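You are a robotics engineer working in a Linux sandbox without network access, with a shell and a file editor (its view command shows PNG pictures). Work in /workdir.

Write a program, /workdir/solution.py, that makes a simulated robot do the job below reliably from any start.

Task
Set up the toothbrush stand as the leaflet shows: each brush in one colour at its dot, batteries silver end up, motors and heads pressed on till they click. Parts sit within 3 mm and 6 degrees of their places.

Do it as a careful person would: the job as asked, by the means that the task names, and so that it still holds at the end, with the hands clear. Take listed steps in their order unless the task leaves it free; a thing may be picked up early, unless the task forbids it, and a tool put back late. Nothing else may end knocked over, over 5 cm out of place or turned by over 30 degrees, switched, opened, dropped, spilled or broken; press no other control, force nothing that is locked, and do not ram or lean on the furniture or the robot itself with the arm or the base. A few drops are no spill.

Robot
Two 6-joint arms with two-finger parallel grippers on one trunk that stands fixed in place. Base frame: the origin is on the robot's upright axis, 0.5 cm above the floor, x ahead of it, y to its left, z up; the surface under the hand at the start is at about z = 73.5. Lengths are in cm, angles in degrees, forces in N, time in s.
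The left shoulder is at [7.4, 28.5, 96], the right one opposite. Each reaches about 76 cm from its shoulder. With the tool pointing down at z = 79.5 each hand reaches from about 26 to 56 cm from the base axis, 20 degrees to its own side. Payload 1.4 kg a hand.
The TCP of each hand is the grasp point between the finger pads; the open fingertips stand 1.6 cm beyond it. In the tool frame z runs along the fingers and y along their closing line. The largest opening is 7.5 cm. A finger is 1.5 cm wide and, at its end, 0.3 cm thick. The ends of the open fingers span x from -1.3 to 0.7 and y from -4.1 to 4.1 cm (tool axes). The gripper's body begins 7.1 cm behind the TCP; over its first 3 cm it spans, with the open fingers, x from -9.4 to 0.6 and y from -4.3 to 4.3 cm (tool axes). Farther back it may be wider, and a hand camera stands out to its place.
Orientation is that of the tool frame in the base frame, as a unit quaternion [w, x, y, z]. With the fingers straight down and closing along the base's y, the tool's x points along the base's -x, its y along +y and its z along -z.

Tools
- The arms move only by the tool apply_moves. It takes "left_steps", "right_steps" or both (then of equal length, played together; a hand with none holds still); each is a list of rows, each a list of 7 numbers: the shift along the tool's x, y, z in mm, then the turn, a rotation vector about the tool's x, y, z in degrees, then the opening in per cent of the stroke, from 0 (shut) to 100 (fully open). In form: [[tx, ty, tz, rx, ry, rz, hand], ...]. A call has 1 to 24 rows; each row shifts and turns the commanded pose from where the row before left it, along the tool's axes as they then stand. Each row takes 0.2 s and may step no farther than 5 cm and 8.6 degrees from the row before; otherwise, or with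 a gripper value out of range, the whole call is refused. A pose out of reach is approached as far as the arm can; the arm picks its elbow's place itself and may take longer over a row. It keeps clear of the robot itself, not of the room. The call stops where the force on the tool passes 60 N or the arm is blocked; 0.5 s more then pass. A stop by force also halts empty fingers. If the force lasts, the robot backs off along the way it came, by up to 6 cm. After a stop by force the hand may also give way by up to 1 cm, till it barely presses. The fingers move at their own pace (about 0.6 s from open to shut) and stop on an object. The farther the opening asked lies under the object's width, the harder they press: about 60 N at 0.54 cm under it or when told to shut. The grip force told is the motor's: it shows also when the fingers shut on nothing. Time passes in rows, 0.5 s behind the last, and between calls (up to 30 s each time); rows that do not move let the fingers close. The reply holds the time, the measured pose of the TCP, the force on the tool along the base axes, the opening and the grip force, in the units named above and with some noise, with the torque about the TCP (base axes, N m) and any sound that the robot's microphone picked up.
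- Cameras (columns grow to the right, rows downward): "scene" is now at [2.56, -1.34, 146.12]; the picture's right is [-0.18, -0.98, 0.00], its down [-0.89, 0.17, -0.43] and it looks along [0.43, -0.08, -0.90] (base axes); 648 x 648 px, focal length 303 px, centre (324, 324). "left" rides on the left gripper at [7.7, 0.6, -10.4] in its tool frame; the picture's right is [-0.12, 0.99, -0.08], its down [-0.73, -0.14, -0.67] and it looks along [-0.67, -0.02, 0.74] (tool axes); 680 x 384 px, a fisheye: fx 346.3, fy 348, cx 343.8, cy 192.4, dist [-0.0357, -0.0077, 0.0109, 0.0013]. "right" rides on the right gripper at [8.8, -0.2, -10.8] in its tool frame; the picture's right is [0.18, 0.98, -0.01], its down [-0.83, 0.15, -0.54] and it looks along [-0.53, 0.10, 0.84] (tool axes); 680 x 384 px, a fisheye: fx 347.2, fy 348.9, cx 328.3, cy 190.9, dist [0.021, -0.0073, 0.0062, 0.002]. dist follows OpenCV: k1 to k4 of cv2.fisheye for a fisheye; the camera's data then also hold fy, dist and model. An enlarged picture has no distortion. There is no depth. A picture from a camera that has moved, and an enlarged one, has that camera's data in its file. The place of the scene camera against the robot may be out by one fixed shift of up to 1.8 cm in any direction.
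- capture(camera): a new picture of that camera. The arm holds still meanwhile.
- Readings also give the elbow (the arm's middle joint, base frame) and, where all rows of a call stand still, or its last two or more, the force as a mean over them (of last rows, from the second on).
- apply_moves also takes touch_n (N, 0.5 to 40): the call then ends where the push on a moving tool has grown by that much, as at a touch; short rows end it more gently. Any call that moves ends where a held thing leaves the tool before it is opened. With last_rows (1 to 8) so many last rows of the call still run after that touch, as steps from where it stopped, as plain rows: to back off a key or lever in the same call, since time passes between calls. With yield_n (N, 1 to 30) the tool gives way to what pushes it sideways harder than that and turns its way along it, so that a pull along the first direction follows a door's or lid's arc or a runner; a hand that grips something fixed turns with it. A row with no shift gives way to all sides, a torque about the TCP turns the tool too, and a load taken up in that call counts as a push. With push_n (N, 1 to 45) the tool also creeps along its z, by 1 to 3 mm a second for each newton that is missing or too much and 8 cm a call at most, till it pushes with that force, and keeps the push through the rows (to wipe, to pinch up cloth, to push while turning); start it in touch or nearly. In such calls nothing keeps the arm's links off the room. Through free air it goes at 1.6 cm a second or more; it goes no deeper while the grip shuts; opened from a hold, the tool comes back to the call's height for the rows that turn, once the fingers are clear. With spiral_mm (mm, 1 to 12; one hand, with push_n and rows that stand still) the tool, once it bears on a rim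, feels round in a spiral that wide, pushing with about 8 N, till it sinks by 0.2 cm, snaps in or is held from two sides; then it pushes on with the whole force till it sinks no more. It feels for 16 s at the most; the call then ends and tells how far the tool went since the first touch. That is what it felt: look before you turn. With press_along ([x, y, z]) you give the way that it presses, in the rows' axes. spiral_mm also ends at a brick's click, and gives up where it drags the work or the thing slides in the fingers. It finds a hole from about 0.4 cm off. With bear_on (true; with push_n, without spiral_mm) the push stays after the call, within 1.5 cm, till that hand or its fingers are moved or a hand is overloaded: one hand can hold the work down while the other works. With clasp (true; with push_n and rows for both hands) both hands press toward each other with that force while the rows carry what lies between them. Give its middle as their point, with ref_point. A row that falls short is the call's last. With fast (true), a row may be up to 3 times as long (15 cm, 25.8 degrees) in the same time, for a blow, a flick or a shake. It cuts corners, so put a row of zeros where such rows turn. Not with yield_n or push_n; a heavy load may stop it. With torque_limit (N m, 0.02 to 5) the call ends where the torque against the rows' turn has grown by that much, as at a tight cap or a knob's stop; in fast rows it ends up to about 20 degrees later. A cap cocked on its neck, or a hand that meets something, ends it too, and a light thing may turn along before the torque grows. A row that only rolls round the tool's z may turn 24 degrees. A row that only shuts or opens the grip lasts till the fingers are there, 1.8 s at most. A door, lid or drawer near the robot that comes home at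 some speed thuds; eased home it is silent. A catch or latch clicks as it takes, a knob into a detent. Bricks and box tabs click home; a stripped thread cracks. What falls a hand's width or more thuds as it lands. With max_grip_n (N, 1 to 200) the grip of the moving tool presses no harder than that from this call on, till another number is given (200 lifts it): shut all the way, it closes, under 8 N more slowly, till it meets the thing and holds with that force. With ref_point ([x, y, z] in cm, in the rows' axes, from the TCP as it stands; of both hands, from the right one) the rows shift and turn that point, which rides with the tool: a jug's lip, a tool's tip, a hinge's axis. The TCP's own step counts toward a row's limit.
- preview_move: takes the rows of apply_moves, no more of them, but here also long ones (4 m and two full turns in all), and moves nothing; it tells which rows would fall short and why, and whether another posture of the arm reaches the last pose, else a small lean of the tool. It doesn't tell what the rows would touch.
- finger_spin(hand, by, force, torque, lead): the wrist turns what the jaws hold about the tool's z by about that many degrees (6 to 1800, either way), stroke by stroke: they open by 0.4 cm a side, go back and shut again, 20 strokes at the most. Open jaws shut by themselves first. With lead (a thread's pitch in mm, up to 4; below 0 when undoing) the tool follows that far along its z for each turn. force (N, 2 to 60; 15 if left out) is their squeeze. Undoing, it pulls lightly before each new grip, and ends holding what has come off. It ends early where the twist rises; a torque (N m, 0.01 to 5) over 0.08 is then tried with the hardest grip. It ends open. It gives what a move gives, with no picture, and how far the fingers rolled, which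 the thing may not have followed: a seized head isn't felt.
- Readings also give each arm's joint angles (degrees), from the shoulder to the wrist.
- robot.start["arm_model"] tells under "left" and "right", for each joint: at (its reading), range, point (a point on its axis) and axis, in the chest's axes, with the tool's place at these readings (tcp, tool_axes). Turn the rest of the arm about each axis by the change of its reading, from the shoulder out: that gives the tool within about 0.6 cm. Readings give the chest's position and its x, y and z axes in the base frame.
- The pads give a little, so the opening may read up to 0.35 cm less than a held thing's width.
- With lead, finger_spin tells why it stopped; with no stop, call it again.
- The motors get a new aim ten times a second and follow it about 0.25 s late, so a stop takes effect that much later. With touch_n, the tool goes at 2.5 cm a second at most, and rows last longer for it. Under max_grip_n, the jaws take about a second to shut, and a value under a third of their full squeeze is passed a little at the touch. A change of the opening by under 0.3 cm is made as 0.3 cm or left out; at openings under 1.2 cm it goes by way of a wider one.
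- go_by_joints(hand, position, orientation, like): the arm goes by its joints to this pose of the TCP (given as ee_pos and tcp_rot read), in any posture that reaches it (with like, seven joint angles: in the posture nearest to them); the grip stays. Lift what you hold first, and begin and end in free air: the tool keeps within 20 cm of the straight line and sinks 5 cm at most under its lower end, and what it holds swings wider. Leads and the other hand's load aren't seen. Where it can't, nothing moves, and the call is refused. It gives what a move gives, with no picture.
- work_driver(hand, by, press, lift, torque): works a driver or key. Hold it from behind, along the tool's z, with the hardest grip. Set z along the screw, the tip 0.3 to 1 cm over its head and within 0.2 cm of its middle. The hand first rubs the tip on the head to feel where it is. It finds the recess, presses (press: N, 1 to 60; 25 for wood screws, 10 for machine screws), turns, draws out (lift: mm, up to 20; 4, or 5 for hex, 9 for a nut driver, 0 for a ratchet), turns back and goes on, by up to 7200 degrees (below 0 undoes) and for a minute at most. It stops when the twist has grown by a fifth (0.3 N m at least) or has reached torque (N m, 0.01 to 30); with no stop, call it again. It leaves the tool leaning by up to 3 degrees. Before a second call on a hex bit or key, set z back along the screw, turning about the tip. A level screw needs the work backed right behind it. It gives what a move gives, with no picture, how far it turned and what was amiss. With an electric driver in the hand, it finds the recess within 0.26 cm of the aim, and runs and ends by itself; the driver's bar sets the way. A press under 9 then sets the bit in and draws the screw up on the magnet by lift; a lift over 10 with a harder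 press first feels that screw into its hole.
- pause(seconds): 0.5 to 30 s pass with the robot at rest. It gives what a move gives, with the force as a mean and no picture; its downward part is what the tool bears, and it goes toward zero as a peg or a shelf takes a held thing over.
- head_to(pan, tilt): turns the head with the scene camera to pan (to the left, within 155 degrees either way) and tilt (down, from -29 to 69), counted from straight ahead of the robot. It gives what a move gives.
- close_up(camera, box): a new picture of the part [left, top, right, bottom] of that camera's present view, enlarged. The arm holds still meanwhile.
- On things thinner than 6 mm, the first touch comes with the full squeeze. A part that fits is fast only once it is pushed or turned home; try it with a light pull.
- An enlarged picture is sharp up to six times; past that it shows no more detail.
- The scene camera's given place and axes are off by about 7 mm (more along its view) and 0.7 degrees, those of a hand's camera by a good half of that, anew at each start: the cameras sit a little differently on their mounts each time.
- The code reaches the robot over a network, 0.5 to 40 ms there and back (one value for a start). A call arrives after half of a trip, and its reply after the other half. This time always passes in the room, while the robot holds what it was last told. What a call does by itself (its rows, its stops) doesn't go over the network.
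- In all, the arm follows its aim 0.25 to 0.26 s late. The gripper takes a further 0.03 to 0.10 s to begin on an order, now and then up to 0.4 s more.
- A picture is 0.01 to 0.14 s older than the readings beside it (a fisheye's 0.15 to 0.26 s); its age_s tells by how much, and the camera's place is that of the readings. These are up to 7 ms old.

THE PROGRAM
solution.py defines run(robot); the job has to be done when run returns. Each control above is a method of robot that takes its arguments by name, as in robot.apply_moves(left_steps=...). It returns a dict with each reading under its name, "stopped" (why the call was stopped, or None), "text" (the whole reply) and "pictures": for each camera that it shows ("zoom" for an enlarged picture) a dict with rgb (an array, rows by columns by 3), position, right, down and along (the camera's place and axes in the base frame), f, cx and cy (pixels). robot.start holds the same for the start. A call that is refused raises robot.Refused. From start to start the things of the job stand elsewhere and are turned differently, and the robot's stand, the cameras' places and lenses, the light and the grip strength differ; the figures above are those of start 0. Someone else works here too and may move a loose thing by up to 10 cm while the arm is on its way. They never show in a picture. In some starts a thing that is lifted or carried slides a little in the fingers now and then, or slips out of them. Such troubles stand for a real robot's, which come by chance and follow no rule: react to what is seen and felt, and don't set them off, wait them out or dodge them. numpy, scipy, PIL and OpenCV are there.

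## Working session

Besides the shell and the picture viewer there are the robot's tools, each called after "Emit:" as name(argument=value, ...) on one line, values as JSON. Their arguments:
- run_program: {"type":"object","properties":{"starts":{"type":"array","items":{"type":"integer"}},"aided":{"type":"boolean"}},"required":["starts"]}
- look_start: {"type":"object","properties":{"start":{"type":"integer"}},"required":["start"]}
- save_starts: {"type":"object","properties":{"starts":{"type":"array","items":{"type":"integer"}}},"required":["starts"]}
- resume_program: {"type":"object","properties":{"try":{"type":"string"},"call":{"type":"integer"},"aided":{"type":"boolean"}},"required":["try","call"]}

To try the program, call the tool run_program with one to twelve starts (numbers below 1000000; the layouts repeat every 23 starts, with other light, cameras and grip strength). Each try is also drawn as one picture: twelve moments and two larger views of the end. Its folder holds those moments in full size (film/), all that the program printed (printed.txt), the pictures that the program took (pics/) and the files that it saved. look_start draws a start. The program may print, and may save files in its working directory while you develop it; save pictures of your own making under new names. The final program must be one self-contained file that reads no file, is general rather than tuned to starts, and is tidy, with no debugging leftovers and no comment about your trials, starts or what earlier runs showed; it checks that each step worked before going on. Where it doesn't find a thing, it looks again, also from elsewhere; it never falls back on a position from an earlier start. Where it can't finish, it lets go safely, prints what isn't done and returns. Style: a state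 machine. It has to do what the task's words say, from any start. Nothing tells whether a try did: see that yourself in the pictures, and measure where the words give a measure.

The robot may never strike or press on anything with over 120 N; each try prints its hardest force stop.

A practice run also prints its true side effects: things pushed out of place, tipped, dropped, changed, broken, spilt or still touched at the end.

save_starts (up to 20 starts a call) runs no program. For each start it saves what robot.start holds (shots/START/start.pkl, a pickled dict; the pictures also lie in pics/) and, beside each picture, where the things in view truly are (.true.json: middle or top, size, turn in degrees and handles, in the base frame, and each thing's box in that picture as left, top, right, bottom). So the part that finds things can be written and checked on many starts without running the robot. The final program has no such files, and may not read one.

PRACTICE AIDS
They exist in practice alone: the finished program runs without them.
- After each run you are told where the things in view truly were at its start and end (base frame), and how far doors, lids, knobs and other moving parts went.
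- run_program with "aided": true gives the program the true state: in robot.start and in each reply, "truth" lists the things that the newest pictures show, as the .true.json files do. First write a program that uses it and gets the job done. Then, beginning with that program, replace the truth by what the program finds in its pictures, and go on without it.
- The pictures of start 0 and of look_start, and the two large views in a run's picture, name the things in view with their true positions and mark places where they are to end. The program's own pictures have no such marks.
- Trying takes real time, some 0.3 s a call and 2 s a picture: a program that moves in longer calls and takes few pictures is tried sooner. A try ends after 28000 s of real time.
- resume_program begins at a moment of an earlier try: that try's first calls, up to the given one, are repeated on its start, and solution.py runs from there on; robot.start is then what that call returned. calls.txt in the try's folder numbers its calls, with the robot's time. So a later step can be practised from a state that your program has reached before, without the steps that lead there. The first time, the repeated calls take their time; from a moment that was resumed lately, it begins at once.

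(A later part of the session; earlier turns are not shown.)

```bash
cd /workdir && sed -n 360,700p src/k_job.py
```

```text
        for sheet in world.leaflet:     # it stands about square to the room
            world.walls = self.swept_walls(bearing(sheet.pose[:3, 0]) + np.radians([-14, 0, 14]))
            world.walls.widen(sheet.point(corners(0, 1, LEAFLET_SLANT)), FAR)
        self.count_parts(self.views)
        checkpoint(self, True)  #DBG
        self.views = []
        return State.CHOOSE

    def choose(self):
        """Plans the next leg, in the leaflet's order."""
        self.busy, parts = False, self.world.parts
        held = next((p for p in parts if p.state == "held"), None)
        for arm in self.arms:
            if "pop" in arm.heard and not held:
                arm.heard.remove("pop")
                self.world.doubt_clicks()
                return State.INSPECT
        todo = next(filter(None, ([p for p in parts if p.kind in step and p.state != "home"] for step in STEPS)), [])
        todo.sort(key=lambda p: (len(p.failures) // 2, not (self.leg and p is self.leg.part)))
        if self.world.stand_lost:
            return State.SEARCH
        if held:
            hopeful = self.leg.pecks < len(FEELING) and self.misfits < 2
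            leg = hopeful and self.plan(held) or Planner(self.world, held, self.arms, self.leg).aside()
        elif not todo:
            return State.FINISH if self.inspected or self.inspections >= MOST_INSPECTIONS else State.INSPECT
        elif any(p.state == "missing" and not p.sought for p in parts):
            return State.SEARCH
        else:
            leg = next(filter(None, itertools.chain(map(self.plan, todo), map(self.clear_way, todo))), None)
        if not leg and any(p.state == "missing" and p.sought < 3 for p in todo):
            return State.SEARCH
        if not leg:
            self.world.walls.daring += 1
            return State.CHOOSE if self.world.walls.daring <= MOST_DARING else State.FINISH
        self.leg, self.busy = leg, True
        leg.part.legs += 1
        log('leg', leg.part, leg.arm.side, 'cost', leg.cost, 'g', math.atan2(-leg.grasp[2, 0], -leg.grasp[2, 2]) / DEG, leg.pinch[2], 'skew', leg.skew, leg.socket, leg.goal[:3, 3])  #DBG
        return State.CARRY if held else State.APPROACH

    def search(self):
        """Looks for the missing things: where they were last seen, and then all over the table."""
        world, views, chance = self.world, [], np.random.default_rng(self.troubles)
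        missing = [p for p in world.parts if p.state == "missing"]
        last = [world.stand.pose[:2, 3]] * 2 * world.stand_lost + [p.middle[:2] for p in missing if p.pose is not None]
        grid = [np.array(spot) + chance.uniform(-5, 5, 2) for spot in itertools.product((20, 42, 64), range(-50, 51, 25))]
        grid.sort(key=lambda spot: min(norm(spot - p) for p in last or [world.stand.pose[:2, 3]]))
        for part in missing:
            part.sought += 1
        spots = 2 * last + grid
        while spots and len(views) < 30:
            point = np.r_[spots.pop(0), world.table]
            arm = self.arms[int(point[1] < 0)]
            arm = arm.other if arm.held else arm
            self.park(arm.other)
            space = world.space(arm.other)
            q = outlooks(arm, point, (30, 36, 44, 54), range(-20, 45, 12), (-20, 0, 20), 32)
            solids, floor = space.clearances(arm, q, FULL_OPENING)
            lines = (arm.kin.forward(q) @ arm.mount)[:, :3, 3] - point
            novelty = np.linalg.norm(lines[:, None] + point - [point, *(v.eye for v in views)], axis=2).min(1)
            merit = (np.minimum(novelty, 18) + 15 * unit(lines)[:, 2] - 0.3 * np.linalg.norm(lines, axis=1)
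                     + chance.uniform(0, 2 * max([p.sought for p in missing] + [1]), len(q)))
            order = [i for i in np.argsort(-merit) if solids[i] > 2.5 and floor[i] > TALLEST + 1]
            if self.travel(arm, q[order], space):
                arm.grip(FULL_OPENING)
                arm.local = np.eye(4)
                views.append(arm.look(point))
                if world.stand_lost:
                    world.refind_stand(views[-1])
                if len(views) > 1:
                    self.count_parts(views)
                    hints = [p.middle for p in missing if p.state == "missing" and p.pose is not None]
                    spots[:0] = [hint[:2] for hint in hints if not looked_over(views, hint)][:1]
            if not world.stand_lost and all(p.state != "missing" for p in missing):
                break
        world.stand_lost = False
        handled = any(p.state == "missing" and p.legs for p in missing)
        return State.INSPECT if handled and not self.leg.arm.held else State.CHOOSE

    def approach(self):
        """Takes the hand over the part, and sees that it is still there."""
        leg = self.leg
        arm, part, before = leg.arm, leg.part, leg.part.pose
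        self.park(arm.other)
        self.lookers = [arm]
        if part.state == "loose":
            arm.local = np.eye(4)
        arm.gap = self.widest_gap(arm, leg.start, leg.span)
        self.hover(arm, leg.start, HOVER + 2)
        if part.state == "placed":
            with self.in_view(arm, part.pose[:3, 3]):
                self.sight(arm, part.pose[:3, 3], 24, 1.0)
                if part.clicked and self.judge(part, 3.5 * DEG, 0) != "placed":
                    return State.CHOOSE
        else:
            self.spot(arm, part)
        moved = difference(part.pose, before)
        return State.CHOOSE if norm(moved[:3]) > 1.2 or norm(moved[3:]) > 12 * DEG else State.GRASP

    def grasp(self):
        """Lowers the open fingers around the part, centres them by sight and shuts them."""
        leg = self.leg
        arm, part = leg.arm, leg.part
        grip, self.inspected, self.misfits = apply(leg.grasp, leg.pinch), False, 0
        arm.gap = self.widest_gap(arm, leg.start, leg.span)
        clear = apply(part.pose, part.skin())[:, 2].max() + 0.6 - apply(leg.start, FINGERTIPS)[2]
        if arm.gap < leg.span + 2.6 and clear > HOVER:      # the tips have a tall part to pass, with little to spare
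            over = self.above(arm, leg.start, clear)
            arm.follow([over], 0.35, 3)
            arm.poise(leg.pinch, np.r_[apply(arm.kin.forward(over), leg.pinch)[:2], apply(arm.pose, leg.pinch)[2]], 0.15)
        arm.follow([self.above(arm, leg.start, h) for h in (HOVER, 3.5, 2, 0.7)], 0.35, 3)
        for attempt in range(4):
            arm.poise(leg.pinch, apply(part.pose, grip), 0.12)
            arm.dip(leg.pinch, apply(part.pose, grip), 0.25)
            if part.state == "placed":
                self.sight(arm, part.middle, part.kind.length + 4, 0.4)
            elif not track_loose(arm.look(part.middle, part.kind.length + 4), part, self.bodies(part), 0.9):
                raise part.lost()
            miss = apply(inv(arm.pose) @ part.pose, grip) - leg.pinch
            log('grasp miss', miss, 'gap', arm.gap)  #DBG
            if np.abs(miss).max() < 0.28 + 0.05 * attempt:
                break
        else:
            raise Trouble(f"the fingers don't get around the {part}")
        arm.poise(leg.pinch, apply(part.pose, grip), 0.1)
        arm.dip(leg.pinch, apply(part.pose, grip), 0.4)
        arm.grip(leg.span + 0.6)
        arm.grip(0, LIGHT_GRIP if part.kind is HEAD else part.kind.squeeze)
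        log('closed', arm.opening, leg.width, arm.reply[arm.side + '_grip_force'])  #DBG
        if arm.empty and part.state == "placed" and part.failures:
            raise part.lost()
        if arm.empty or not leg.width - 0.7 < arm.opening < leg.width + 0.35:
            raise Trouble(f"the fingers didn't get the {part}")
        planned, seen = inv(leg.grasp), inv(arm.pose) @ part.pose
        R = turn_onto(planned[:3, 2], seen[:3, 2] * [1, 0, 1]) @ planned[:3, :3]
        arm.held, arm.hold = part, frame(R, apply(seen, grip) * [1, 0, 1] - R @ grip)
        arm.heard -= CLICKS
        if part.state == "loose":
            part.state = "held"
            arm.follow([self.above(arm, arm.pose, h) for h in (1.5, 3)], 0.5, 0)
        if part.kind is HEAD:
            arm.grip(0, part.kind.squeeze)
            log('squeezed', arm.opening, arm.reply[arm.side + '_grip_force'])  #DBG
        return State.CARRY if part.state == "held" else State.TURN

    def carry(self):
        """Takes the part over its place, and sees how it sits in the fingers."""
        leg = self.leg
        arm, part, before = leg.arm, leg.part, leg.arm.hold
        self.lookers = [arm]
        if not leg.pecks:
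            self.park(arm.other)
        self.hover(arm, leg.goal @ inv(arm.hold), 3.0 if leg.socket is None else part.kind.entry - part.kind.drop + 3.0)
        if leg.socket is None:
            arm.local = arm.other.local = np.eye(4)
            if self.misfits >= 2:
                return State.SET_DOWN
        elif not self.sight(arm, leg.goal[:3, 3], 30, 1.2):
            with self.in_view(arm, self.mouth() - 3.5 * UP):
                if not self.sight(arm, leg.goal[:3, 3], 30, 1.2):
                    self.world.stand_lost = True
                    raise Trouble("the stand isn't where it was")
        postures = [self.above(arm, leg.goal @ inv(arm.hold), height) for height in (0, HOVER + 3)]
        if leg.socket is not None and self.can_press(leg.goal @ inv(arm.hold)):
            postures += [postures[0] + force * arm.give(postures[0], leg.goal[:3, 3]) for force in (30, 60)]
        point = leg.goal[:3, 3] + 3 * UP if leg.socket is None else self.mouth()
        self.post_watch(arm.other, point + corners(1.2, 1.2, 1.6) + 0.1 * UP,
                        [b for b in self.bodies() if b not in self.world.column(leg.socket)], postures)
        self.watch_held()
        slip = difference(arm.hold, before)
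        fold = arm.joints_for(frame(leg.goal[:3, :3], point) @ inv(arm.hold))[2] - arm.kin.bend
        if norm(slip[3:]) > 8 * DEG or norm(slip[:3]) > 0.15 and fold < 16 * DEG and leg.socket is not None:
            return State.CHOOSE
        return State.SET_DOWN if leg.socket is None else State.ALIGN

    def set_down(self):
        arm = self.leg.arm
        arm.line(shifted(self.leg.goal, 1.5 * UP) @ inv(arm.hold), 0.5, 0)
        arm.line(shifted(self.leg.goal, -0.8 * UP) @ inv(arm.hold), 0.15)
        log('set down', difference(arm.held.pose, self.leg.goal) / np.repeat([1, DEG], 3))  #DBG
        return State.RELEASE

    def align(self):
        """Poises the part's foot just over the mouth of its place, by sight."""
        leg = self.leg
        arm, mouth = leg.arm, self.mouth()
        q = arm.kin.inverse(frame(leg.goal[:3, :3], mouth) @ inv(arm.hold))[0]
        q[1] += 0.8 / arm.kin.jacobian(q, mouth)[2, 1]
        arm.line(arm.kin.forward(q), 0.25, 3)
        away = leg.unsure * np.sign(leg.unsure @ [1, 0.1, 0])
        feel = np.dot(FEELING[leg.pecks], [away, np.cross(UP, away)])
        miss = np.zeros(2)
        for attempt in range(5):
            if leg.part.pose[2, 3] < mouth[2] + 0.3:
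                arm.dip(arm.hold[:3, 3], mouth + 0.7 * UP, 0.3)
            arm.poise(arm.hold[:3, 3], mouth + feel + np.r_[OVERSHOOT * miss, 0], 0.04)
            self.watch_held()
            miss = arm.landing(arm.hold[:3, 3], mouth + feel)[1]
            log('poised', miss, leg.part.pose[2, 3] - mouth[2], 'tilt', leg.part.axis[:2] / DEG)  #DBG
            if norm(miss) < 0.055 + 0.015 * attempt:
                break
        return State.INSERT if norm(miss) < 0.3 else self.try_anew(State.CARRY)

    def insert(self):
        """Lowers the part into its place, or lifts it again if it meets the rim."""
        leg = self.leg
        arm, part, kind = leg.arm, leg.part, leg.part.kind
        for _ in range(3):
            free = arm.dip(arm.hold[:3, 3], self.mouth() - min(0.7, kind.entry - kind.tight + 0.15) * UP, 0.25)
            self.watch_held()
            off = part.pose[:3, 3] - self.mouth()
            log('seen at', off, free)  #DBG
            if off[2] < -0.22 or not free:
                break
        if off[2] > -0.22 or norm(off[:2]) > 0.5:
            arm.dip(arm.hold[:3, 3], self.mouth() + 0.7 * UP, 0.3)
            return self.try_anew(State.CARRY if leg.pecks % 3 == 1 or norm(off[:2]) > 0.5 else State.ALIGN)
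        end = shifted(self.home_pose(), (part.scale * kind.drop or kind.tight - 0.45) * UP)
        if part.pose[2, 3] > end[2, 3] + (0.2 if free else 0.7):
            arm.line(end @ inv(arm.hold), 0.15)
        log('sunk', part.pose[:3, 3] - self.home_pose()[:3, 3], 'tilt', part.axis[:2] / DEG, arm.force)  #DBG
        if part.pose[2, 3] > self.home_pose()[2, 3] + kind.drop + kind.tight + 0.7:
            arm.line(frame(leg.goal[:3, :3], self.mouth() + UP) @ inv(arm.hold), 0.15)
            return self.try_anew(State.CARRY)
        return State.PRESS if self.can_press(arm.pose) else State.RELEASE

    def turn(self):
        """Turns a part that is at its place until it faces as the leaflet shows."""
        arm, part = self.leg.arm, self.leg.part
        for _ in range(3 if part.kind.period else 0):
            self.watch_held()
            spin = self.world.off_home(part)[5]
            log('spin', spin / DEG)  #DBG
            if abs(spin) < 2 * DEG:
                break
            arm.line(nudged(part.pose, np.r_[0, 0, 0, -spin * UP]) @ inv(arm.hold), 0.3, 3)
        return State.PRESS if part.kind.tight and not part.clicked else State.RELEASE

    def press(self):
        """Presses the part straight down, harder and harder, till it clicks."""
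        arm, part = self.leg.arm, self.leg.part
        part.state, part.socket, per_newton = "placed", self.leg.socket, arm.give(arm.posture, part.pose[:3, 3])
        rest, start = arm.joints + arm.lead(per_newton) * [0, 1, 1, 0, 0, 0], part.pose
        for force in range(4, HARDEST_PRESS + 12, 4):
            arm.play([rest + f * per_newton for f in (force - 2, force)], 1)
            gone = part.pose[:3, 3] - start[:3, 3]
            log('press', force, difference(part.pose, start) / np.repeat([1, DEG], 3), arm.force, arm.opening)  #DBG
            if arm.heard_click or arm.force[2] > HARDEST_PRESS - 2 or norm(gone) > part.kind.tight + 1.5 + 0.03 * force:
                break
        part.presses += 1
        return State.RELEASE

    def release(self):
        """Eases the arm, opens the fingers and lifts them clear."""
        leg = self.leg
        arm, part, strain = leg.arm, leg.part, leg.arm.strain
        part.clicked, arm.held = part.clicked or arm.heard_click, None
        part.state, part.socket = "loose" if leg.socket is None else "placed", leg.socket
        for share in (0.25, 0) if np.abs(strain).max() > 4 * DEG else (0,):
            arm.play([arm.joints + s * arm.strain for s in np.linspace(1, share, 5)[1:]], 1)
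        if leg.socket is None:
            arm.grip(leg.width + 0.4)   # a part that wobbles comes to rest between the fingers
        arm.grip(self.widest_gap(arm, arm.pose, leg.width))
        arm.follow([self.above(arm, arm.pose, h) for h in np.linspace(1, HOVER + 1, 5)], 0.4, 3)
        return State.CHECK

    def check(self):
        """Sees where the part has come to rest."""
        leg = self.leg
        arm, part = leg.arm, leg.part
        if leg.socket is None:
            part.pose = shifted(leg.goal, (part.pose - leg.goal)[:3, 3] * [1, 1, 0])
            self.spot(arm, part)
            return State.CHOOSE
        state = self.judge(part, 3.5 * DEG, 0 if part.clicked else FAIRLY_SEEN)
        if state != "home" and (state != "placed" or part.presses or not part.kind.tight):
            raise Trouble(f"the {part} isn't home yet")
        self.world.walls.daring = 0
        return State.CHOOSE

    def recover(self):
        """Frees the hands after a trouble, and notes what was being tried."""
        for arm in self.arms:
            if self.world and "blocked" in (arm.reply.get("stopped") or ""):
                centres, radii = arm.balls(arm.posture[None], arm.opening)
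                self.world.walls.narrow(centres[0], radii)
            if arm.adrift:
                arm.anchor()
        if self.world is None:
            return State.SURVEY if self.troubles < 5 else State.FINISH
        if self.busy:
            leg = self.leg
            arm, part = leg.arm, leg.part
            part.failures.append(arm.pose)
            arm.play([], 5)
            dropped = arm.held and arm.empty
            over_place = leg.socket is not None and norm((part.pose - leg.goal)[:2, 3]) < 2
            if arm.held and (part.state == "placed" or dropped and over_place):
                return State.RELEASE
            if dropped:
                part.lost()
            if part.state != "held" and (arm.held or not arm.gap):
                arm.held = None
                arm.grip(arm.opening + 1.5)
            arm.follow([self.above(arm, arm.pose, h) for h in (1.5, 3, HOVER)], 0.4)
            arm.anchor()
        return State.CHOOSE

    def inspect(self):
        """Looks once more at what is on top of each socket: work on one part may have upset its neighbour,
        and a part that was lost may be there after all."""
        world, sockets = self.world, range(len(RINGS))
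        self.inspections, self.lookers = self.inspections + 1, []
        self.park(self.leg.arm)
        for arm in (self.leg.arm.other, self.leg.arm):
            self.post_watch(arm, np.array([world.summit(socket) + 0.3 * UP for socket in sockets]), self.bodies())
        for socket in sockets if self.lookers else ():
            lost = [p for p in world.parts if p.state == "missing" and p.legs and socket in world.sockets_for(p)]
            for part in reversed(world.column(socket) + lost[:1]):
                part.socket, least = socket, {"home": BARELY_SEEN, "placed": FAIRLY_SEEN, "missing": WELL_SEEN}[part.state]
                if self.judge(part, 4 * DEG, least) != "missing":
                    break
        self.inspected = True
        return State.CHOOSE

    def finish(self):
        """Lets go of anything that is still held, takes the hands away and reports."""
        for step, arm in itertools.product((self.lower_load, self.let_go, self.park), self.arms if self.world else ()):
            with contextlib.suppress(Trouble, ValueError, self.robot.Refused):
                step(arm)
        left = [str(p) for p in self.world.parts if p.state != "home"] if self.world else ["everything"]
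        print("Not done: " + ", ".join(left) if left else "The stand is set up.")
        return State.DONE


def run(robot):
    return debug_run(robot)  #DBG
    Job(robot).run()
```

```bash
cd /workdir && cat src/d_arm.py
```

```text
# -------------------------------------------------------------------- arms

FULL_OPENING = 7.5
CLICKS = {"click", "snap"}
REST = (26, 32, 97, -80, 15)    # x, y, z, course and lean of the left hand; the right one mirrors it
STIFFNESS = np.array([80, 80, 80, 12, 10, 10]) * 100.0    # N cm per radian
FRICTION = np.array([0.55, 1.0, 0.7, 0.6, 0.75, 0.65]) * DEG
# The errors of an arm, six to a row: joint offsets, sag, play, the tool's seat, the arm's footing.
ERROR_MEAN = np.ravel([[0, 0.28, -0.18, 0.5, 0, 0], [0.03, 0.08, 0.27, 0.56, 0.09, 0.07],
                       [-0.18, -0.06, -0.02, -0.06, -0.09, -0.06], [0.1, 0, 0, 0, 0, 0], [0, 0, 0, 0, -1, 0]])
ERROR_SIZE = np.ravel([[0.4, 0.3, 0.45, 2.2, 2.0, 2.5], [0.03, 0.1, 0.15, 0.3, 0.07, 0.06],
                       [0.03] * 6, [0.06, 0.06, 0.08, 0.2, 0.2, 0.2], [0.45, 0.35, 0.2, 0.35, 0.35, 0.05]])


class Trouble(Exception):
    """A step didn't go as it should."""


class Arm:
    """One arm with its gripper and camera. Poses are true ones unless they are called read or aimed."""

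    def __init__(self, robot, side):
        self.robot, self.side, self.reply = robot, side, robot.start
        self.outward = 1 if side == "left" else -1
        self.kin = Kinematics(robot.start["arm_model"][side], np.array(robot.start["chest position"]))
        self.ends = self.kin.low.copy(), self.kin.high.copy()
        self.reading = self.aim = self.kin.read(robot.start, side)
        self.lens = robot.start["pictures"][side]
        self.mount = inv(self.reading) @ camera_pose(self.lens)
        self.mount_fix = np.eye(4)
        self.set_errors(ERROR_MEAN)
        self.lag = np.array([-FRICTION, FRICTION])
        self.breakaway = np.full((2, 6), 1.2 * DEG)
        self.slack = np.zeros(6)
        self.gap = FULL_OPENING
        self.held = self.hold = self.other = None
        self.heard, self.adrift = set(), True
        self.rest = self.side_posture(*REST)

    def side_posture(self, x, y, z, course, lean):
        return self.kin.inverse(frame(leaning(self.outward * course * DEG, lean * DEG), [x, self.outward * y, z]))[0]

    # From the motors' readings to where the arm is, and back.

    def error_terms(self, q, slack):
        """What each joint error adds to each joint, for read joints (..., 6) and the way that they last turned."""
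        shoulder, elbow, pitch, wrist = self.kin.chain(q)
        hand = (self.kin.forward(q) @ [-4.4, 0, -9, 1])[..., :3]
        plane = about(2, q[..., 0]) @ about(1, q[..., 1:4].sum(-1))
        masses = [((shoulder + elbow) / 2, 1.3), ((elbow + pitch) / 2, 1.0), ((pitch + 3 * wrist) / 4, 0.85), (hand, 0.7)]
        terms = np.zeros(q.shape + (18,))
        terms[..., :6] = np.eye(6)
        for i, at in enumerate((shoulder, elbow, pitch, wrist)):
            moment = sum(0.098 * m * np.cross(UP, p - at) for p, m in masses[i:])
            terms[..., i + 1, 6 + i] = (moment * plane[..., 0 if i == 3 else 1]).sum(-1)
        terms[..., 3, 10], terms[..., 4, 11] = np.tanh(terms[..., 3, 8] / 0.08), np.tanh(terms[..., 4, 9] / 0.08)
        terms[..., 12:] = np.eye(6) * slack
        return terms * DEG

    def model(self, q, slack):
        return self.footing @ self.kin.forward(q + self.error_terms(q, slack) @ self.errors[:18]) @ self.seat

    def joints_for(self, T):
        """The joints that are read when the tool truly is at T."""
        true = q = self.kin.inverse(inv(self.footing) @ T @ inv(self.seat @ self.local))[0]
        for _ in range(3):
            q = true - self.error_terms(q, self.slack) @ self.errors[:18]
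        return q

    def set_errors(self, errors):
        self.errors, self.local = errors, np.eye(4)
        self.seat = frame(rot(errors[21:24] * DEG), errors[18:21])
        self.footing = frame(rot(errors[27:] * DEG), self.kin.base + errors[24:27]) @ frame(p=-self.kin.base)
        offset = self.error_terms(self.joints, 0.0) @ errors[:18]
        self.kin.low, self.kin.high = self.ends[0] + np.maximum(offset, 0), self.ends[1] + np.minimum(offset, 0)

    def relocate(self, pose):
        """Takes a pose that was seen as the tool's true one, and reckons on from there."""
        self.local = inv(self.model(self.joints, self.slack)) @ pose
        if self.held:
            self.held.pose = pose @ self.hold

    @property
    def joints(self):
        return self.kin.inverse(self.reading)[0]

    @property
    def strain(self):
        return self.kin.inverse(self.aim)[0] - self.joints

    @property
    def pose(self):
        return self.model(self.joints, self.slack) @ self.local

    @property
    def posture(self):
        return self.kin.inverse(self.pose)[0]

    @property
    def opening(self):
        return self.reply[self.side + "_opening"]

    @property
    def empty(self):
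        return self.opening < 0.15

    @property
    def bulk(self):
        """The opening that the hand needs room for, and the points of its load in the tool's axes."""
        return (self.opening, apply(self.hold, self.held.skin())) if self.held else (max(self.gap, self.opening), None)

    @property
    def heard_click(self):
        return bool(self.heard & CLICKS)

    @property
    def force(self):
        return np.array(self.reply.get(self.side + "_mean force", self.reply[self.side + "_wrist_force"]))

    # Moves.

    def note(self, reply):
        """Takes in a move's reply. Where the robot cut the move short, its aim is no longer the one that was sent."""
        self.reply, self.reading = reply, self.kin.read(reply, self.side)
        self.heard.update(re.findall(r"\w+", " ".join(re.findall(r"^heard:(.*)", reply["text"], re.M))))
        if self.held:
            self.held.pose = self.pose @ self.hold
        if reply["stopped"]:
            for arm in (self, self.other):
                arm.reading = arm.aim = arm.kin.read(reply, arm.side)
                arm.adrift = True
            raise Trouble(reply["stopped"])
        pressed = -self.kin.jacobian(self.joints)[:3].T @ self.force / STIFFNESS * (self.force[2] > 8)
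        pressed = np.clip(self.strain, np.minimum(pressed, 0), np.maximum(pressed, 0))
        astray = (np.abs(self.strain - pressed) > np.radians([5, 6, 7, 7, 7, 7]) + 0.006 * max(self.force[2], 0)).any()
        if "out of reach" in reply["text"] or astray:
            log('astray', self.strain / DEG, pressed / DEG, self.force)  #DBG
            self.aim, self.adrift = self.kin.forward(self.joints + pressed), True
            raise Trouble("the arm fell short")

    def play(self, aims, still=2, **options):
        """Aims the motors at each set of joints in turn, a row apiece, and then rests for some rows."""
        rows, aim, hand = [], self.aim, 100 * self.gap / FULL_OPENING
        for q in aims:
            goal = self.kin.forward(np.clip(q, self.ends[0] + [0, 0, 2 * DEG, 0, 0, 0], self.ends[1]))
            d = difference(goal, aim)
            for left in range(max(1, math.ceil(max(norm(d[:3]) / 4.9, norm(d[3:]) / (8.5 * DEG)))), 0, -1):
                step = inv(aim) @ between(aim, goal, 1 / left)
                rows.append([*(step[:3, 3] * 10), *(rotvec(step[:3, :3]) / DEG), hand])
                aim = aim @ step
            aim = goal
        rows += [[0, 0, 0, 0, 0, 0, hand]] * still
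        for i in range(0, len(rows), 24):
            for row in np.array(rows[i:i + 24]):
                self.aim = self.aim @ frame(rot(row[3:6] * DEG), row[:3] / 10)
            steps = {self.side + "_steps": np.array(rows[i:i + 24], float).tolist()}
            self.note(self.robot.apply_moves(**steps, **options))

    def give(self, q, point):
        """How far the aim has to run ahead of each joint, for each newton that a point of the tool presses down with."""
        return -self.kin.jacobian(q, point)[2] / STIFFNESS

    def lead(self, way):
        """How far the aim has to run ahead of joints that turn this way, to overcome their friction."""
        return np.where(way > 0, self.lag[1], self.lag[0])

    def learn_lag(self, travel):
        """Takes the lag of the joints that have just come far enough to show it."""
        for j in np.flatnonzero(np.abs(travel) > 1.2 * DEG):
            lag = self.lag[int(travel[j] > 0)]
            bounds = sorted(np.sign(travel[j]) * FRICTION[j] * np.array([-0.3, 2.2]))
            lag[j] += 0.4 * (np.clip(self.strain[j], *bounds) - lag[j])

    def follow(self, postures, pace=1.0, still=2, **options):
        """Goes through true postures, easing in and out, with the aim running ahead of the friction.
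        There may be a pace for the way to each of them."""
        pace = np.repeat(np.broadcast_to(pace, len(postures)), 8)[1:]
        bends = np.vstack([self.joints, self.joints_for(self.kin.forward(np.array(postures)))])
        path = np.vstack([np.linspace(a, b, 8) for a, b in zip(bends, bends[1:])])
        T = self.kin.forward(path)
        shift = np.linalg.norm(np.diff(T[:, :3, 3], axis=0), axis=1)
        turn = np.linalg.norm(np.diff(T[:, :3, :3], axis=0), axis=(1, 2)) / math.sqrt(2)
        effort = np.r_[0, np.cumsum(np.maximum(shift / 3.5, turn / (7 * DEG)) / pace + 1e-9)]
        count = math.ceil(effort[-1] + 2.4)
        speed = np.minimum(np.minimum(np.arange(1, count + 1) / 2.5, np.arange(count, 0, -1) / 4.5), 1)
        ticks = np.r_[0, np.cumsum(speed)] / speed.sum() * effort[-1]
        q = np.stack([np.interp(ticks, effort, path[:, j]) for j in range(6)], 1)
        q[1:] = self.kin.bent(q[1:], (7 + 11 * pace.max() ** 2) * DEG)
        aims, ahead, run = [], self.strain, np.zeros(6)
        for before, after in zip(q, q[1:]):
            step = after - before
            run = np.where(step * run < 0, step, run + step)
            ahead = np.where(np.abs(run) > 0.08 * DEG, self.lead(run), ahead)
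            aims.append(after + ahead)
        self.slack = np.where(np.abs(run) > 0.3 * DEG, np.sign(run), self.slack)
        self.play(aims, still, **options)
        if still > 2:
            self.learn_lag(run)

    def line(self, T, pace=1.0, still=2, **options):
        start = self.pose
        count = math.ceil(norm(T[:3, 3] - start[:3, 3]) / 1.5 + 1e-6)
        poses = np.array([between(start, T, (i + 1) / count) for i in range(count)])
        self.follow(self.kin.inverse(poses)[0], pace, still, **options)

    def pulse(self, steps):
        """Turns joints by small steps. A joint that is eased along sticks and jumps; a short pulse moves it finely."""
        start, ways = self.joints, ((steps > 0).astype(int), range(6))
        rest = start + self.lag.mean(0)
        kick = np.sign(steps) * (self.breakaway[ways] + np.minimum(np.abs(steps), 0.6 * DEG))
        self.play([rest + steps + kick, rest + steps], 0)
        got = self.joints - start
        short = np.clip(np.sign(steps) * (steps - got), -0.3 * DEG, 0.3 * DEG)
        self.breakaway[ways] = np.clip(self.breakaway[ways] + 0.8 * short, 0.3 * DEG, 2.8 * DEG)
        self.slack = np.where(np.abs(got) > 0.15 * DEG, np.sign(got), self.slack)
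        if not steps[2] and 0.25 * DEG < abs(got[2]):       # the elbow has crept, so its aim is off centre
            self.lag[:, 2] -= np.sign(got[2]) * 0.25 * DEG

    def landing(self, point, target):
        """For a point of the tool that a turn of the shoulder takes to the target's height: that turn,
        by how much the point then misses the target, and how each joint moves its landing place."""
        at = apply(self.pose, point)
        J = self.kin.jacobian(self.posture, at)[:3]
        turn = (target[2] - at[2]) / J[2, 1]
        return turn, (at + turn * J[:, 1] - target)[:2], J[:2] - np.outer(J[:2, 1], J[2] / J[2, 1])

    def poise(self, point, target, within):
        """Trims the arm until the shoulder alone would take a point of the tool onto the target."""
        for attempt in range(8):
            _, miss, effect = self.landing(point, target)
            if norm(miss) < within and (attempt or np.abs(self.strain - self.lag.mean(0)).max() < 0.5 * DEG):
                break
            used, steps = [3 if norm(effect[:, 3]) > 8 else 2, 4], np.zeros(6)
            steps[used] = np.clip(np.linalg.lstsq(effect[:, used], -miss, rcond=0.05)[0], -1.2 * DEG, 1.2 * DEG)
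            self.pulse(steps * (np.abs(steps) * np.linalg.norm(effect, axis=0) > 0.5 * within))
        log('poise', attempt, used if attempt else '', self.landing(point, target)[1], apply(self.pose, point)[2] - target[2], 'fold', (self.joints[2] - self.kin.bend) / DEG)  #DBG

    def dip(self, point, target, within=0.2):
        """Takes a point of the tool to the target's height by the shoulder alone, which makes for a true arc.
        Tells whether it got there."""
        def short():
            return abs(apply(self.pose, point)[2] - target[2])

        for _ in range(4):
            if short() < within:
                break
            turn, shoulder = np.clip(self.landing(point, target)[0], -6 * DEG, 6 * DEG), np.eye(6)[1]
            lead = max(self.lead(turn)[1], self.strain[1], key=lambda ahead: ahead * turn)
            start, before = self.joints, short()
            rest = start + np.where(shoulder, lead, self.lag.mean(0))
            self.slack = np.where(shoulder, np.sign(turn), self.slack)
            self.play([rest + s * turn * shoulder for s in np.linspace(0, 1, 2 + int(abs(turn) / (0.5 * DEG)))], 1)
            log('dipped', apply(self.pose, point) - target, self.strain[1] / DEG, (self.joints - start)[1:4] / DEG)  #DBG
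            if abs(self.joints[1] - start[1]) > 0.25 * DEG and abs(short() - before) < 0.05:
                break   # the point bears on something, and the wrist gives way
        return short() < within

    def grip(self, gap, squeeze=None):
        """Opens or shuts the fingers to a gap in cm."""
        self.gap = float(np.clip(gap, 0, FULL_OPENING))
        q = self.joints  #DBG
        self.play([], 2, **({} if squeeze is None else {"max_grip_n": squeeze}))
        if np.abs(self.joints - q).max() > 0.1 * DEG: log('creep', gap, (self.joints - q) / DEG, self.strain / DEG)  #DBG

    def anchor(self):
        """Gives the robot the aim outright, so that the rows from here on start from a known pose."""
        if self.kin.angles(self.reply, self.side)[2] < self.kin.bend:   # the elbow has gone over to the wrong side
            self.aim = self.kin.forward(self.kin.bent(self.joints, 26 * DEG))
        x, y, z, w = Rotation.from_matrix(self.aim[:3, :3]).as_quat().tolist()
        try:
            self.note(self.robot.go_by_joints(hand=self.side, position=self.aim[:3, 3].tolist(), orientation=[w, x, y, z],
                                              like=self.kin.as_read(self.kin.inverse(self.aim)[0])))
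            self.adrift = False
        except self.robot.Refused:
            log('anchor refused')  #DBG
            self.adrift = True

    # Pictures.

    def sees(self, T, point):
        """Whether a point lies inside the camera's picture, for any number of poses of the tool."""
        view = View(self.lens, self.mount_fix @ self.mount)
        return view.inside(view.project((inv(T) @ np.r_[point, 1])[..., :3]), 6)

    def look(self, point=None, size=None):
        """The camera's whole view, or an enlarged one that spans size (cm) around the point that matters."""
        if size is None:
            picture = self.robot.capture(camera=self.side)["pictures"][self.side]
            self.reading = camera_pose(picture) @ inv(self.mount)
        else:
            whole = View(self.lens, self.pose @ self.mount_fix @ self.mount)
            half = int(np.clip(size / 2 / whole.pixel_size(point), 56, whole.size.min() / 2))
            u, v = np.clip(whole.project(point), half, whole.size - half).astype(int).tolist()
            box = [u - half, v - half, u + half, v + half]
            picture = self.robot.close_up(camera=self.side, box=box)["pictures"]["zoom"]
        snap(self, picture)  #DBG
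        return HandView(picture, self, point)

    def body(self, pose=None):
        """The arm as a camera sees it."""
        pose = self.pose if pose is None else pose
        q = self.kin.inverse(pose)[0]
        shoulder, elbow, pitch, wrist = self.kin.chain(q)
        ends = [(self.kin.base - 5 * UP, shoulder, 6), (shoulder, elbow, 5), (elbow, pitch, 5),
                (pitch, apply(pose, [-4.4, 0, -12]), 4), (wrist, self.yaw_motor(q), 4.2)]
        links = [rod(apply(inv(pose), a), apply(inv(pose), b), r) for a, b, r in ends]
        return Body(finger_shapes(self.opening) + palm_shapes(self.opening) + links, pose)

    def yaw_motor(self, q):
        return self.kin.chain(q)[3] - 6.0 * (about(2, q[..., 0]) @ about(1, q[..., 1:4].sum(-1)))[..., 0]

    def balls(self, q, opening, load=None):
        """Centres (n, m, 3) and radii (m) of balls that fill the arm in true postures q, with a load's points."""
        hand = np.vstack([hand_balls(opening), np.r_[self.mount[:3, 3] + [0.5, 0, -0.9], 2.1]])
        if load is not None:
            hand = np.vstack([hand, np.c_[load, np.zeros(len(load))]])
        shoulder, elbow, pitch, _ = self.kin.chain(q)
        links = [self.yaw_motor(q), (shoulder + 2 * elbow) / 3] + [elbow + s * (pitch - elbow) for s in np.linspace(0, 1, 5)]
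        centres = np.concatenate([apply_each(self.kin.forward(q), hand[:, :3]), np.stack(links, 1)], 1)
        return centres, np.r_[hand[:, 3], np.full(len(links), 4.3)]


class HandView(View):
    """A picture from a hand, with the state of the arm that took it."""

    def __init__(self, picture, arm, focus=None):
        self.arm, self.joints, self.slack, self.own, self.focus = arm, arm.joints, arm.slack, arm.body(), focus
        self.mount = inv(arm.reading) @ camera_pose(picture)
        super().__init__(picture, arm.pose @ self.in_tool)
        self.robot = [*TRUNK, arm.other.body()]
        self.error = 0.04      # how well (cm) it is placed against the spot on the stand that it looks at
        self.n = DBG['n']  #DBG

    @property
    def in_tool(self):
        return self.arm.mount_fix @ self.mount

    @property
    def tool(self):
        return self.pose @ inv(self.in_tool)

    @property
    def screens(self):
        self.own.pose = self.tool
        return [self.own, *self.robot]

    def remodel(self):
        self.pose = self.arm.model(self.joints, self.slack) @ self.in_tool
```

```bash
cd /workdir && cat dev/build.py && cat src/z_dbg.py && cat dev/lib.py && cat dev/t66.py && ls runs/048_start1052 runs/044_start1029 && df -h . | tail -1
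```

```text
import sys,glob,re
final='final' in sys.argv
out=''
for f in sorted(glob.glob('/workdir/src/*.py')):
    if final and 'z_dbg' in f: continue
    for l in open(f):
        if final and l.rstrip().endswith('#DBG'): continue
        out+=l
for a in sys.argv[1:]:
    if a.endswith('.py'): out+='\n\n'+open(a).read()
open('/workdir/solution.py','w').write(out); compile(out,'solution.py','exec'); print(len(out.split('\n')),'lines')


import pickle, time, resource
np.set_printoptions(precision=2, suppress=True, linewidth=200)
DBG = dict(n=0, file=None, t0=time.time())


def log(*a):
    if DBG['file'] is None:
        DBG['file'] = open('log.txt', 'w')
    print('[%d]' % DBG['n'], *[('%.2f' % x if isinstance(x, float) else x) for x in a], file=DBG['file'], flush=True)


class Recorder:
    def __init__(s, robot):
        s.r, s.start, s.Refused = robot, robot.start, robot.Refused
        s.f = None if getattr(robot, '__dict__', {}).get('replay') else open('rec.pkl', 'wb')
        DBG['rec'] = s
        s.rec('start', {}, robot.start)

    def rec(s, name, k, r):
        if s.f:
            d = None if r is None else dict(r, pictures={c: {a: b for a, b in p.items() if a != 'rgb'} for c, p in r['pictures'].items()})
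            pickle.dump(dict(n=DBG['n'], name=name, k=k, r=d), s.f); s.f.flush()

    def __getattr__(s, name):
        def call(**k):
            DBG['n'] += 1
            try: r = getattr(s.r, name)(**k)
            except s.Refused as e:
                log('REFUSED', name, str(e)[:200]); s.rec(name, k, None); raise
            s.rec(name, k, r)
            extra = [l for l in r['text'].split('\n') if l and not l.startswith(('left_', 'right_', 'time_s', 'chest', 'head pan')) and 'joints allow' not in l and 'stops so far' not in l]
            if name not in ('capture', 'close_up') and (extra or r['stopped']): log('REPLY', r['stopped'], extra)
            return r
        return call


class JobPickler(pickle.Pickler):
    def persistent_id(s, o):
        if isinstance(o, Recorder): return 'robot'
        if s.light and isinstance(o, np.ndarray) and o.dtype == np.uint8: return o.shape
        if isinstance(o, Kind): return o.name.upper()
        if isinstance(o, type) and globals().get(o.__name__) is o and o.__name__ not in ('Rotation', 'ConvexHull'): return o.__name__

    def reducer_override(s, o):
        if isinstance(o, View):
            d = dict(o.__dict__, levels={}, glimpses={}, drawn=None, paints=None, open=None, dark=None)
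            return (object.__new__, (type(o),), d)
        if type(o).__name__ in globals() and globals()[type(o).__name__] is type(o):
            return (object.__new__, (type(o),), dict(o.__dict__))
        return NotImplemented


class JobUnpickler(pickle.Unpickler):
    def persistent_load(s, k):
        return np.zeros(k, np.uint8) if isinstance(k, tuple) else s.robot if k == 'robot' else globals()[k]


def checkpoint(job, last=False):
    import os
    os.makedirs('ck', exist_ok=True)
    name = 'job.pkl' if last else 'ck/ck_%d.pkl' % DBG['n']
    if last or not os.path.exists(name):
        with open(name, 'wb') as f:
            p = JobPickler(f, 4); p.light = not last; p.dump(job)


def restore(path, robot=None):
    with open(path, 'rb') as f:
        u = JobUnpickler(f); u.robot = robot
        job = u.load()
    w = job.world
    if w and not isinstance(w.leaflet, list): w.leaflet = [] if w.leaflet is None else [Body([Hull(corners(0.004, 1, LEAFLET_SLANT), "white")], w.leaflet @ frame(about(1, LEAFLET_LEAN)), 45)]
    if w and not isinstance(w.walls, Walls):
        w.walls = job.swept_walls(bearing(w.leaflet[0].pose[:3, 0]) + np.radians([-14, 0, 14]) if w.leaflet else np.arange(-45, 46, 15) * DEG)
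        for s in w.leaflet: w.walls.widen(s.point(corners(0, 1, LEAFLET_SLANT)), FAR)
        if len(w.marks): w.walls.widen(np.c_[w.marks, w.marks[:, 0]], HAND_ROOM)
    return job


RESUME = None
STOP = None


def show(views, bodies, others):
    for view in views: show1(view, bodies, others)


def show1(view, bodies, others):
    import os
    os.makedirs('ov', exist_ok=True)
    im = view.__dict__.get('drawn')
    if im is None: im = view.rgb[:, :, ::-1].copy()
    for b in bodies:
        o = Outline(view, b, [x for x in (*bodies, *others) if x is not b], 7)
        for u in view.project(o.P): cv2.circle(im, tuple(int(x) for x in np.round(u * 16)), 18, (255, 0, 255) if len(bodies) == 1 else (0, 255, 255), -1, cv2.LINE_AA, 4)
    view.drawn = im
    cv2.imwrite('ov/%d.jpg' % view.__dict__.get('n', DBG['n']), im)


def snap(arm, picture):
    d = norm((arm.reading @ arm.mount)[:3, 3] - picture['position'])
    if d > 0.04: log('moved before picture', d)
    job = DBG.get('job')
    if job and job.world and not job.views:
        with open('ck/v_%d.pkl' % DBG['n'], 'wb') as f:
            p = JobPickler(f, 4); p.light = True; p.dump(job)


def trace(job):
    DBG['job'] = job
    t = max(a.reply['time_s'] for a in job.arms)
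    if job.world and not job.views: checkpoint(job)
    if STOP and STOP(job): raise Halt()


class Halt(BaseException): pass


def debug_run(robot):
    import traceback
    robot = Recorder(robot)
    job = restore(RESUME, robot) if RESUME else Job(robot)
    if RESUME: DBG['n'] = int(RESUME.split('ck_')[1].split('.')[0])
    try: job.run()
    except Halt: log('HALT')
    except Exception: log(traceback.format_exc()); print(traceback.format_exc()[-400:])
import pickle,json,glob,sys,time,os
for _f in sorted(glob.glob('/workdir/src/*.py')): exec(compile(open(_f).read(),_f,'exec'))
sys.path.insert(0,'/workdir/dev')
from mont import mont
DBG['file']=sys.stdout
def quiet(): DBG['file']=open('/dev/null','w')
def draw(view,bodies,others=(),z=1,col=(0,255,255),sp=5):
    im=cv2.resize(view.rgb[:,:,::-1],None,fx=z,fy=z,interpolation=cv2.INTER_CUBIC).copy()
    for b in bodies:
        o=Outline(view,b,[x for x in (*bodies,*others) if x is not b],sp)
        for u in view.project(o.P): cv2.circle(im,tuple(int(x) for x in np.round(((u+.5)*z-.5)*16)),12,col,-1,cv2.LINE_AA,4)
    return im
def records(run):
    out=[]
    with open(run+'/rec.pkl','rb') as f:
        while True:
            try: out.append(pickle.load(f))
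            except EOFError: break
    fs=sorted((f for f in glob.glob(run+'/pics/*.png') if not os.path.basename(f).startswith('000_')),key=lambda f:int(os.path.basename(f).split('_')[0]))
    es=[e for e in out[1:] if e['r'] and e['r']['pictures']]
    for e,f in zip(es,fs[len(fs)-len(es):]): e['file']=f
    return out
class End(BaseException): pass
class Replay:
    class Refused(Exception): pass
    def __init__(s,run):
        s.replay=True; s.run=run; s.L=records(run); s.i=0; s.start=s.full(s.L[0])
    def full(s,e):
        r=dict(e['r']); r['pictures']={c:dict(p,rgb=cv2.imread(e.get('file') or '%s/pics/000_%s.png'%(s.run,c))[:,:,::-1].copy()) for c,p in r['pictures'].items()}; return r
    def __getattr__(s,name):
        def call(**k):
            s.i+=1
            if s.i>=len(s.L) or s.L[s.i]['name']!=name: raise End(s.i,name)
            if s.L[s.i]['r'] is None: raise s.Refused()
            return s.full(s.L[s.i])
        return call
def truth(start):
    T={}
    for c in('scene','left','right'):
        for t in json.load(open(f'/workdir/shots/{start if os.path.exists(f"/workdir/shots/{start}") else start%23}/pics/000_{c}.true.json'))['things']:
            if 'centre' in t: T[t['name']+(str([round(c) for c in t['centre'][:2]]) if t['name']=='battery' else '')]=t
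    return T
def shape_ba(items,build,par,names,iters=3,reach=2,prior=None):
    """items: (view, body, others, info); frees each body's pose and the named parameters"""
    for it in range(iters):
        base=build(par); pert=[build({**par,n:par[n]+1e-5}) for n in names]
        H=np.eye(len(names))*4.0; g=np.zeros(len(names)); keep=[]; res=[]
        for v,b,oth,info in items:
            b.shapes=base
            o=Outline(v,b,oth,4.0,1.3)
            if len(o.P)<10: continue
            step=4.0*v.pixel_size(b.point(b.shapes[0].middle))
            off,pw=o.match(1,reach); pk=range(len(off)),(pw**2/(1+(off/(.4*reach))**2)**1.5).argmax(1); off,pw=off[pk],pw[pk]; G=o.gradient(); P0=b.edges(v.eye,step)[0]
            cols=[]
            for s in pert:
                P1=Body(s,b.pose,b.scale).edges(v.eye,step)[0]
                cols.append(((P1-P0)[o.index]*G).sum(1)/1e-5 if P1.shape==P0.shape and np.abs(P1-P0).max()<1e-3 else None)
            if any(c is None for c in cols): continue
            A=np.array(cols).T; J=np.c_[G,np.cross(o.P-b.pose[:3,3],G)]
            w=pw/(1+(off/(0.4*reach))**2)**1.5
            Hi=np.linalg.inv((J.T*w)@J+info); C=(A.T*w)@J
            H+=(A.T*w)@A-C@Hi@C.T; g+=(A.T*w)@off-C@Hi@((J.T*w)@off)
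            keep.append((b,Hi,J,w,off,A)); res.append(off[pw>.3])
        d=np.linalg.solve(H,g)
        for n,x in zip(names,d): par[n]+=x
        for b,Hi,J,w,off,A in keep: b.pose=nudged(b.pose,Hi@((J.T*w)@(off-A@d)))
    sd=np.sqrt(np.diag(np.linalg.inv(H)))
    print(len(keep),'med res %.2f'%np.median(np.abs(np.concatenate(res))),' '.join('%s=%.3f(%.3f)'%(n,par[n],s) for n,s in zip(names,sd)))
    base=build(par)
    for v,b,_,_ in items: b.shapes=base
View.open=None
def true_parts(start):
    out=[]
    for n,t in truth(start).items():
        for k in (HANDLE,BATTERY,MOTOR,HEAD,TUBE,BEAKER):
            if k.name in t['name']:
                c='black' if k is BATTERY else t['name'].split()[0]
                out.append((k,c,np.array(t['centre']),t['yaw'],t['tilt']))
    return out
View.dark=None
_recs={}
def at(run,n):
    """the job at the picture call n, and the view of that call"""
    run=run if run.startswith('/') else glob.glob('/workdir/runs/'+run)[0]
    if run not in _recs: _recs[run]={e['n']:e for e in records(run)}
    job=restore(run+'/ck/v_%d.pkl'%n); e=_recs[run][n]
    arm=job.arms[e['k']['camera']=='right']
    pic=dict(list(e['r']['pictures'].values())[0],rgb=cv2.imread(e['file'])[:,:,::-1].copy())
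    v=HandView(pic,arm); v.n=n
    if job.leg: v.focus=job.leg.part.middle
    return job,v
def show(*a): pass
def tile(ims,cols,w):
    ims=[cv2.resize(i,(w,w*i.shape[0]//i.shape[1]),interpolation=cv2.INTER_AREA) for i in ims]; h=max(i.shape[0] for i in ims)
    ims=[np.pad(i,((0,h-i.shape[0]),(0,0),(0,0))) for i in ims]; ims+=[ims[0]*0]*(-len(ims)%cols)
    cv2.imwrite('/workdir/dev/a.png',np.vstack([np.hstack(ims[i:i+cols]) for i in range(0,len(ims),cols)]))
U=np.repeat([1,DEG],3)
def moves(run,job,side):
    """(n, aim joints, read joints, reply) for each move of an arm"""
    arm=job.arms[side=='right']; aim=arm.aim; out=[]
    for e in records(run):
        if not e['r']: continue
        if e['name']=='go_by_joints' and e['k']['hand']==side:
            w,x,y,z=e['k']['orientation']; aim=frame(Rotation.from_quat([x,y,z,w]).as_matrix(),e['k']['position'])
        elif e['name']=='apply_moves' and side+'_steps' in e['k']:
            for r in e['k'][side+'_steps']: aim=aim@frame(rot(np.radians(r[3:6])),np.array(r[:3])/10)
        else: continue
        out.append((e['n'],arm.kin.inverse(aim)[0],arm.kin.inverse(read_pose(e['r'],side))[0],e['r']))
    return out
def read_pose(reply, side):
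    w, x, y, z = reply[side + "_tcp_rot"]
    return frame(Rotation.from_quat([x, y, z, w]).as_matrix(), reply[side + "_ee_pos"])
def history(run,pat=''):
    last={}
    for e in records(run if run.startswith('/') else glob.glob('/workdir/runs/'+run)[0]):
        for t in (e['r'] or {}).get('truth') or []:
            if 'centre' not in t or pat not in t['name']: continue
            v=np.r_[t['centre'],t['tilt']/20,t['yaw']/20 if t['name'].endswith(('stand','head','tube')) else 0]
            if not any(np.abs(v-o).max()<.15 for o in last.setdefault(t['name'],[])[-(6 if t['name']=='battery' else 1):]):
                last[t['name']].append(v); print(e['n'],t['name'],t['centre'],t['yaw'],t['tilt'],t['foot_top_z'])

def true_at(run,n,name):
    run=run if run.startswith('/') else glob.glob('/workdir/runs/'+run)[0]
    if run not in _recs: _recs[run]={e['n']:e for e in records(run)}
    return [t for t in _recs[run][n]['r']['truth'] if re.search(name,t['name']) and 'centre' in t]
import re
_reps={}
def resume(run,n):
    """the job at checkpoint n with a robot that replays the calls after it"""
    run=run if run.startswith('/') else glob.glob('/workdir/runs/'+run)[0]
    if run not in _reps: _reps.clear(); _reps[run]=Replay(run)
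    R=_reps[run]; R.i=next(i for i,e in enumerate(R.L) if e['n']==n)
    return restore(run+'/ck/ck_%d.pkl'%n,R),R
def true_near(R,name):
    for e in R.L[R.i::-1]:
        for t in (e['r'] or {}).get('truth') or []:
            if t['name'].endswith(name) and 'centre' in t: return t
exec(open('/workdir/dev/lib.py').read())
run,a,b,pat=sys.argv[1],int(sys.argv[2]),int(sys.argv[3]),sys.argv[4]
for e in records(glob.glob('/workdir/runs/'+run)[0]):
    if a<=e['n']<=b and e['r']:
        s='left' if 'left_steps' in e['k'] else 'right'
        r=e['r']
        print(e['n'],e['name'][:5],r.get(s+'_ee_pos'),r.get(s+'_opening'),r.get(s+'_wrist_force'),' | '.join('%s %s y%s t%s'%(t['name'].replace(' brush',''),t['centre'],t['yaw'],t['tilt']) for t in e['r'].get('truth') or [] if re.search(pat,t['name']) and 'centre' in t))
runs/044_start1029:
calls.txt
ck
film.png
job.pkl
log.txt
ov
printed.txt
rec.pkl
solution.py

runs/048_start1052:
calls.txt
film.png
printed.txt
solution.py
/dev/vda        252G   16G   66G  20% /
```

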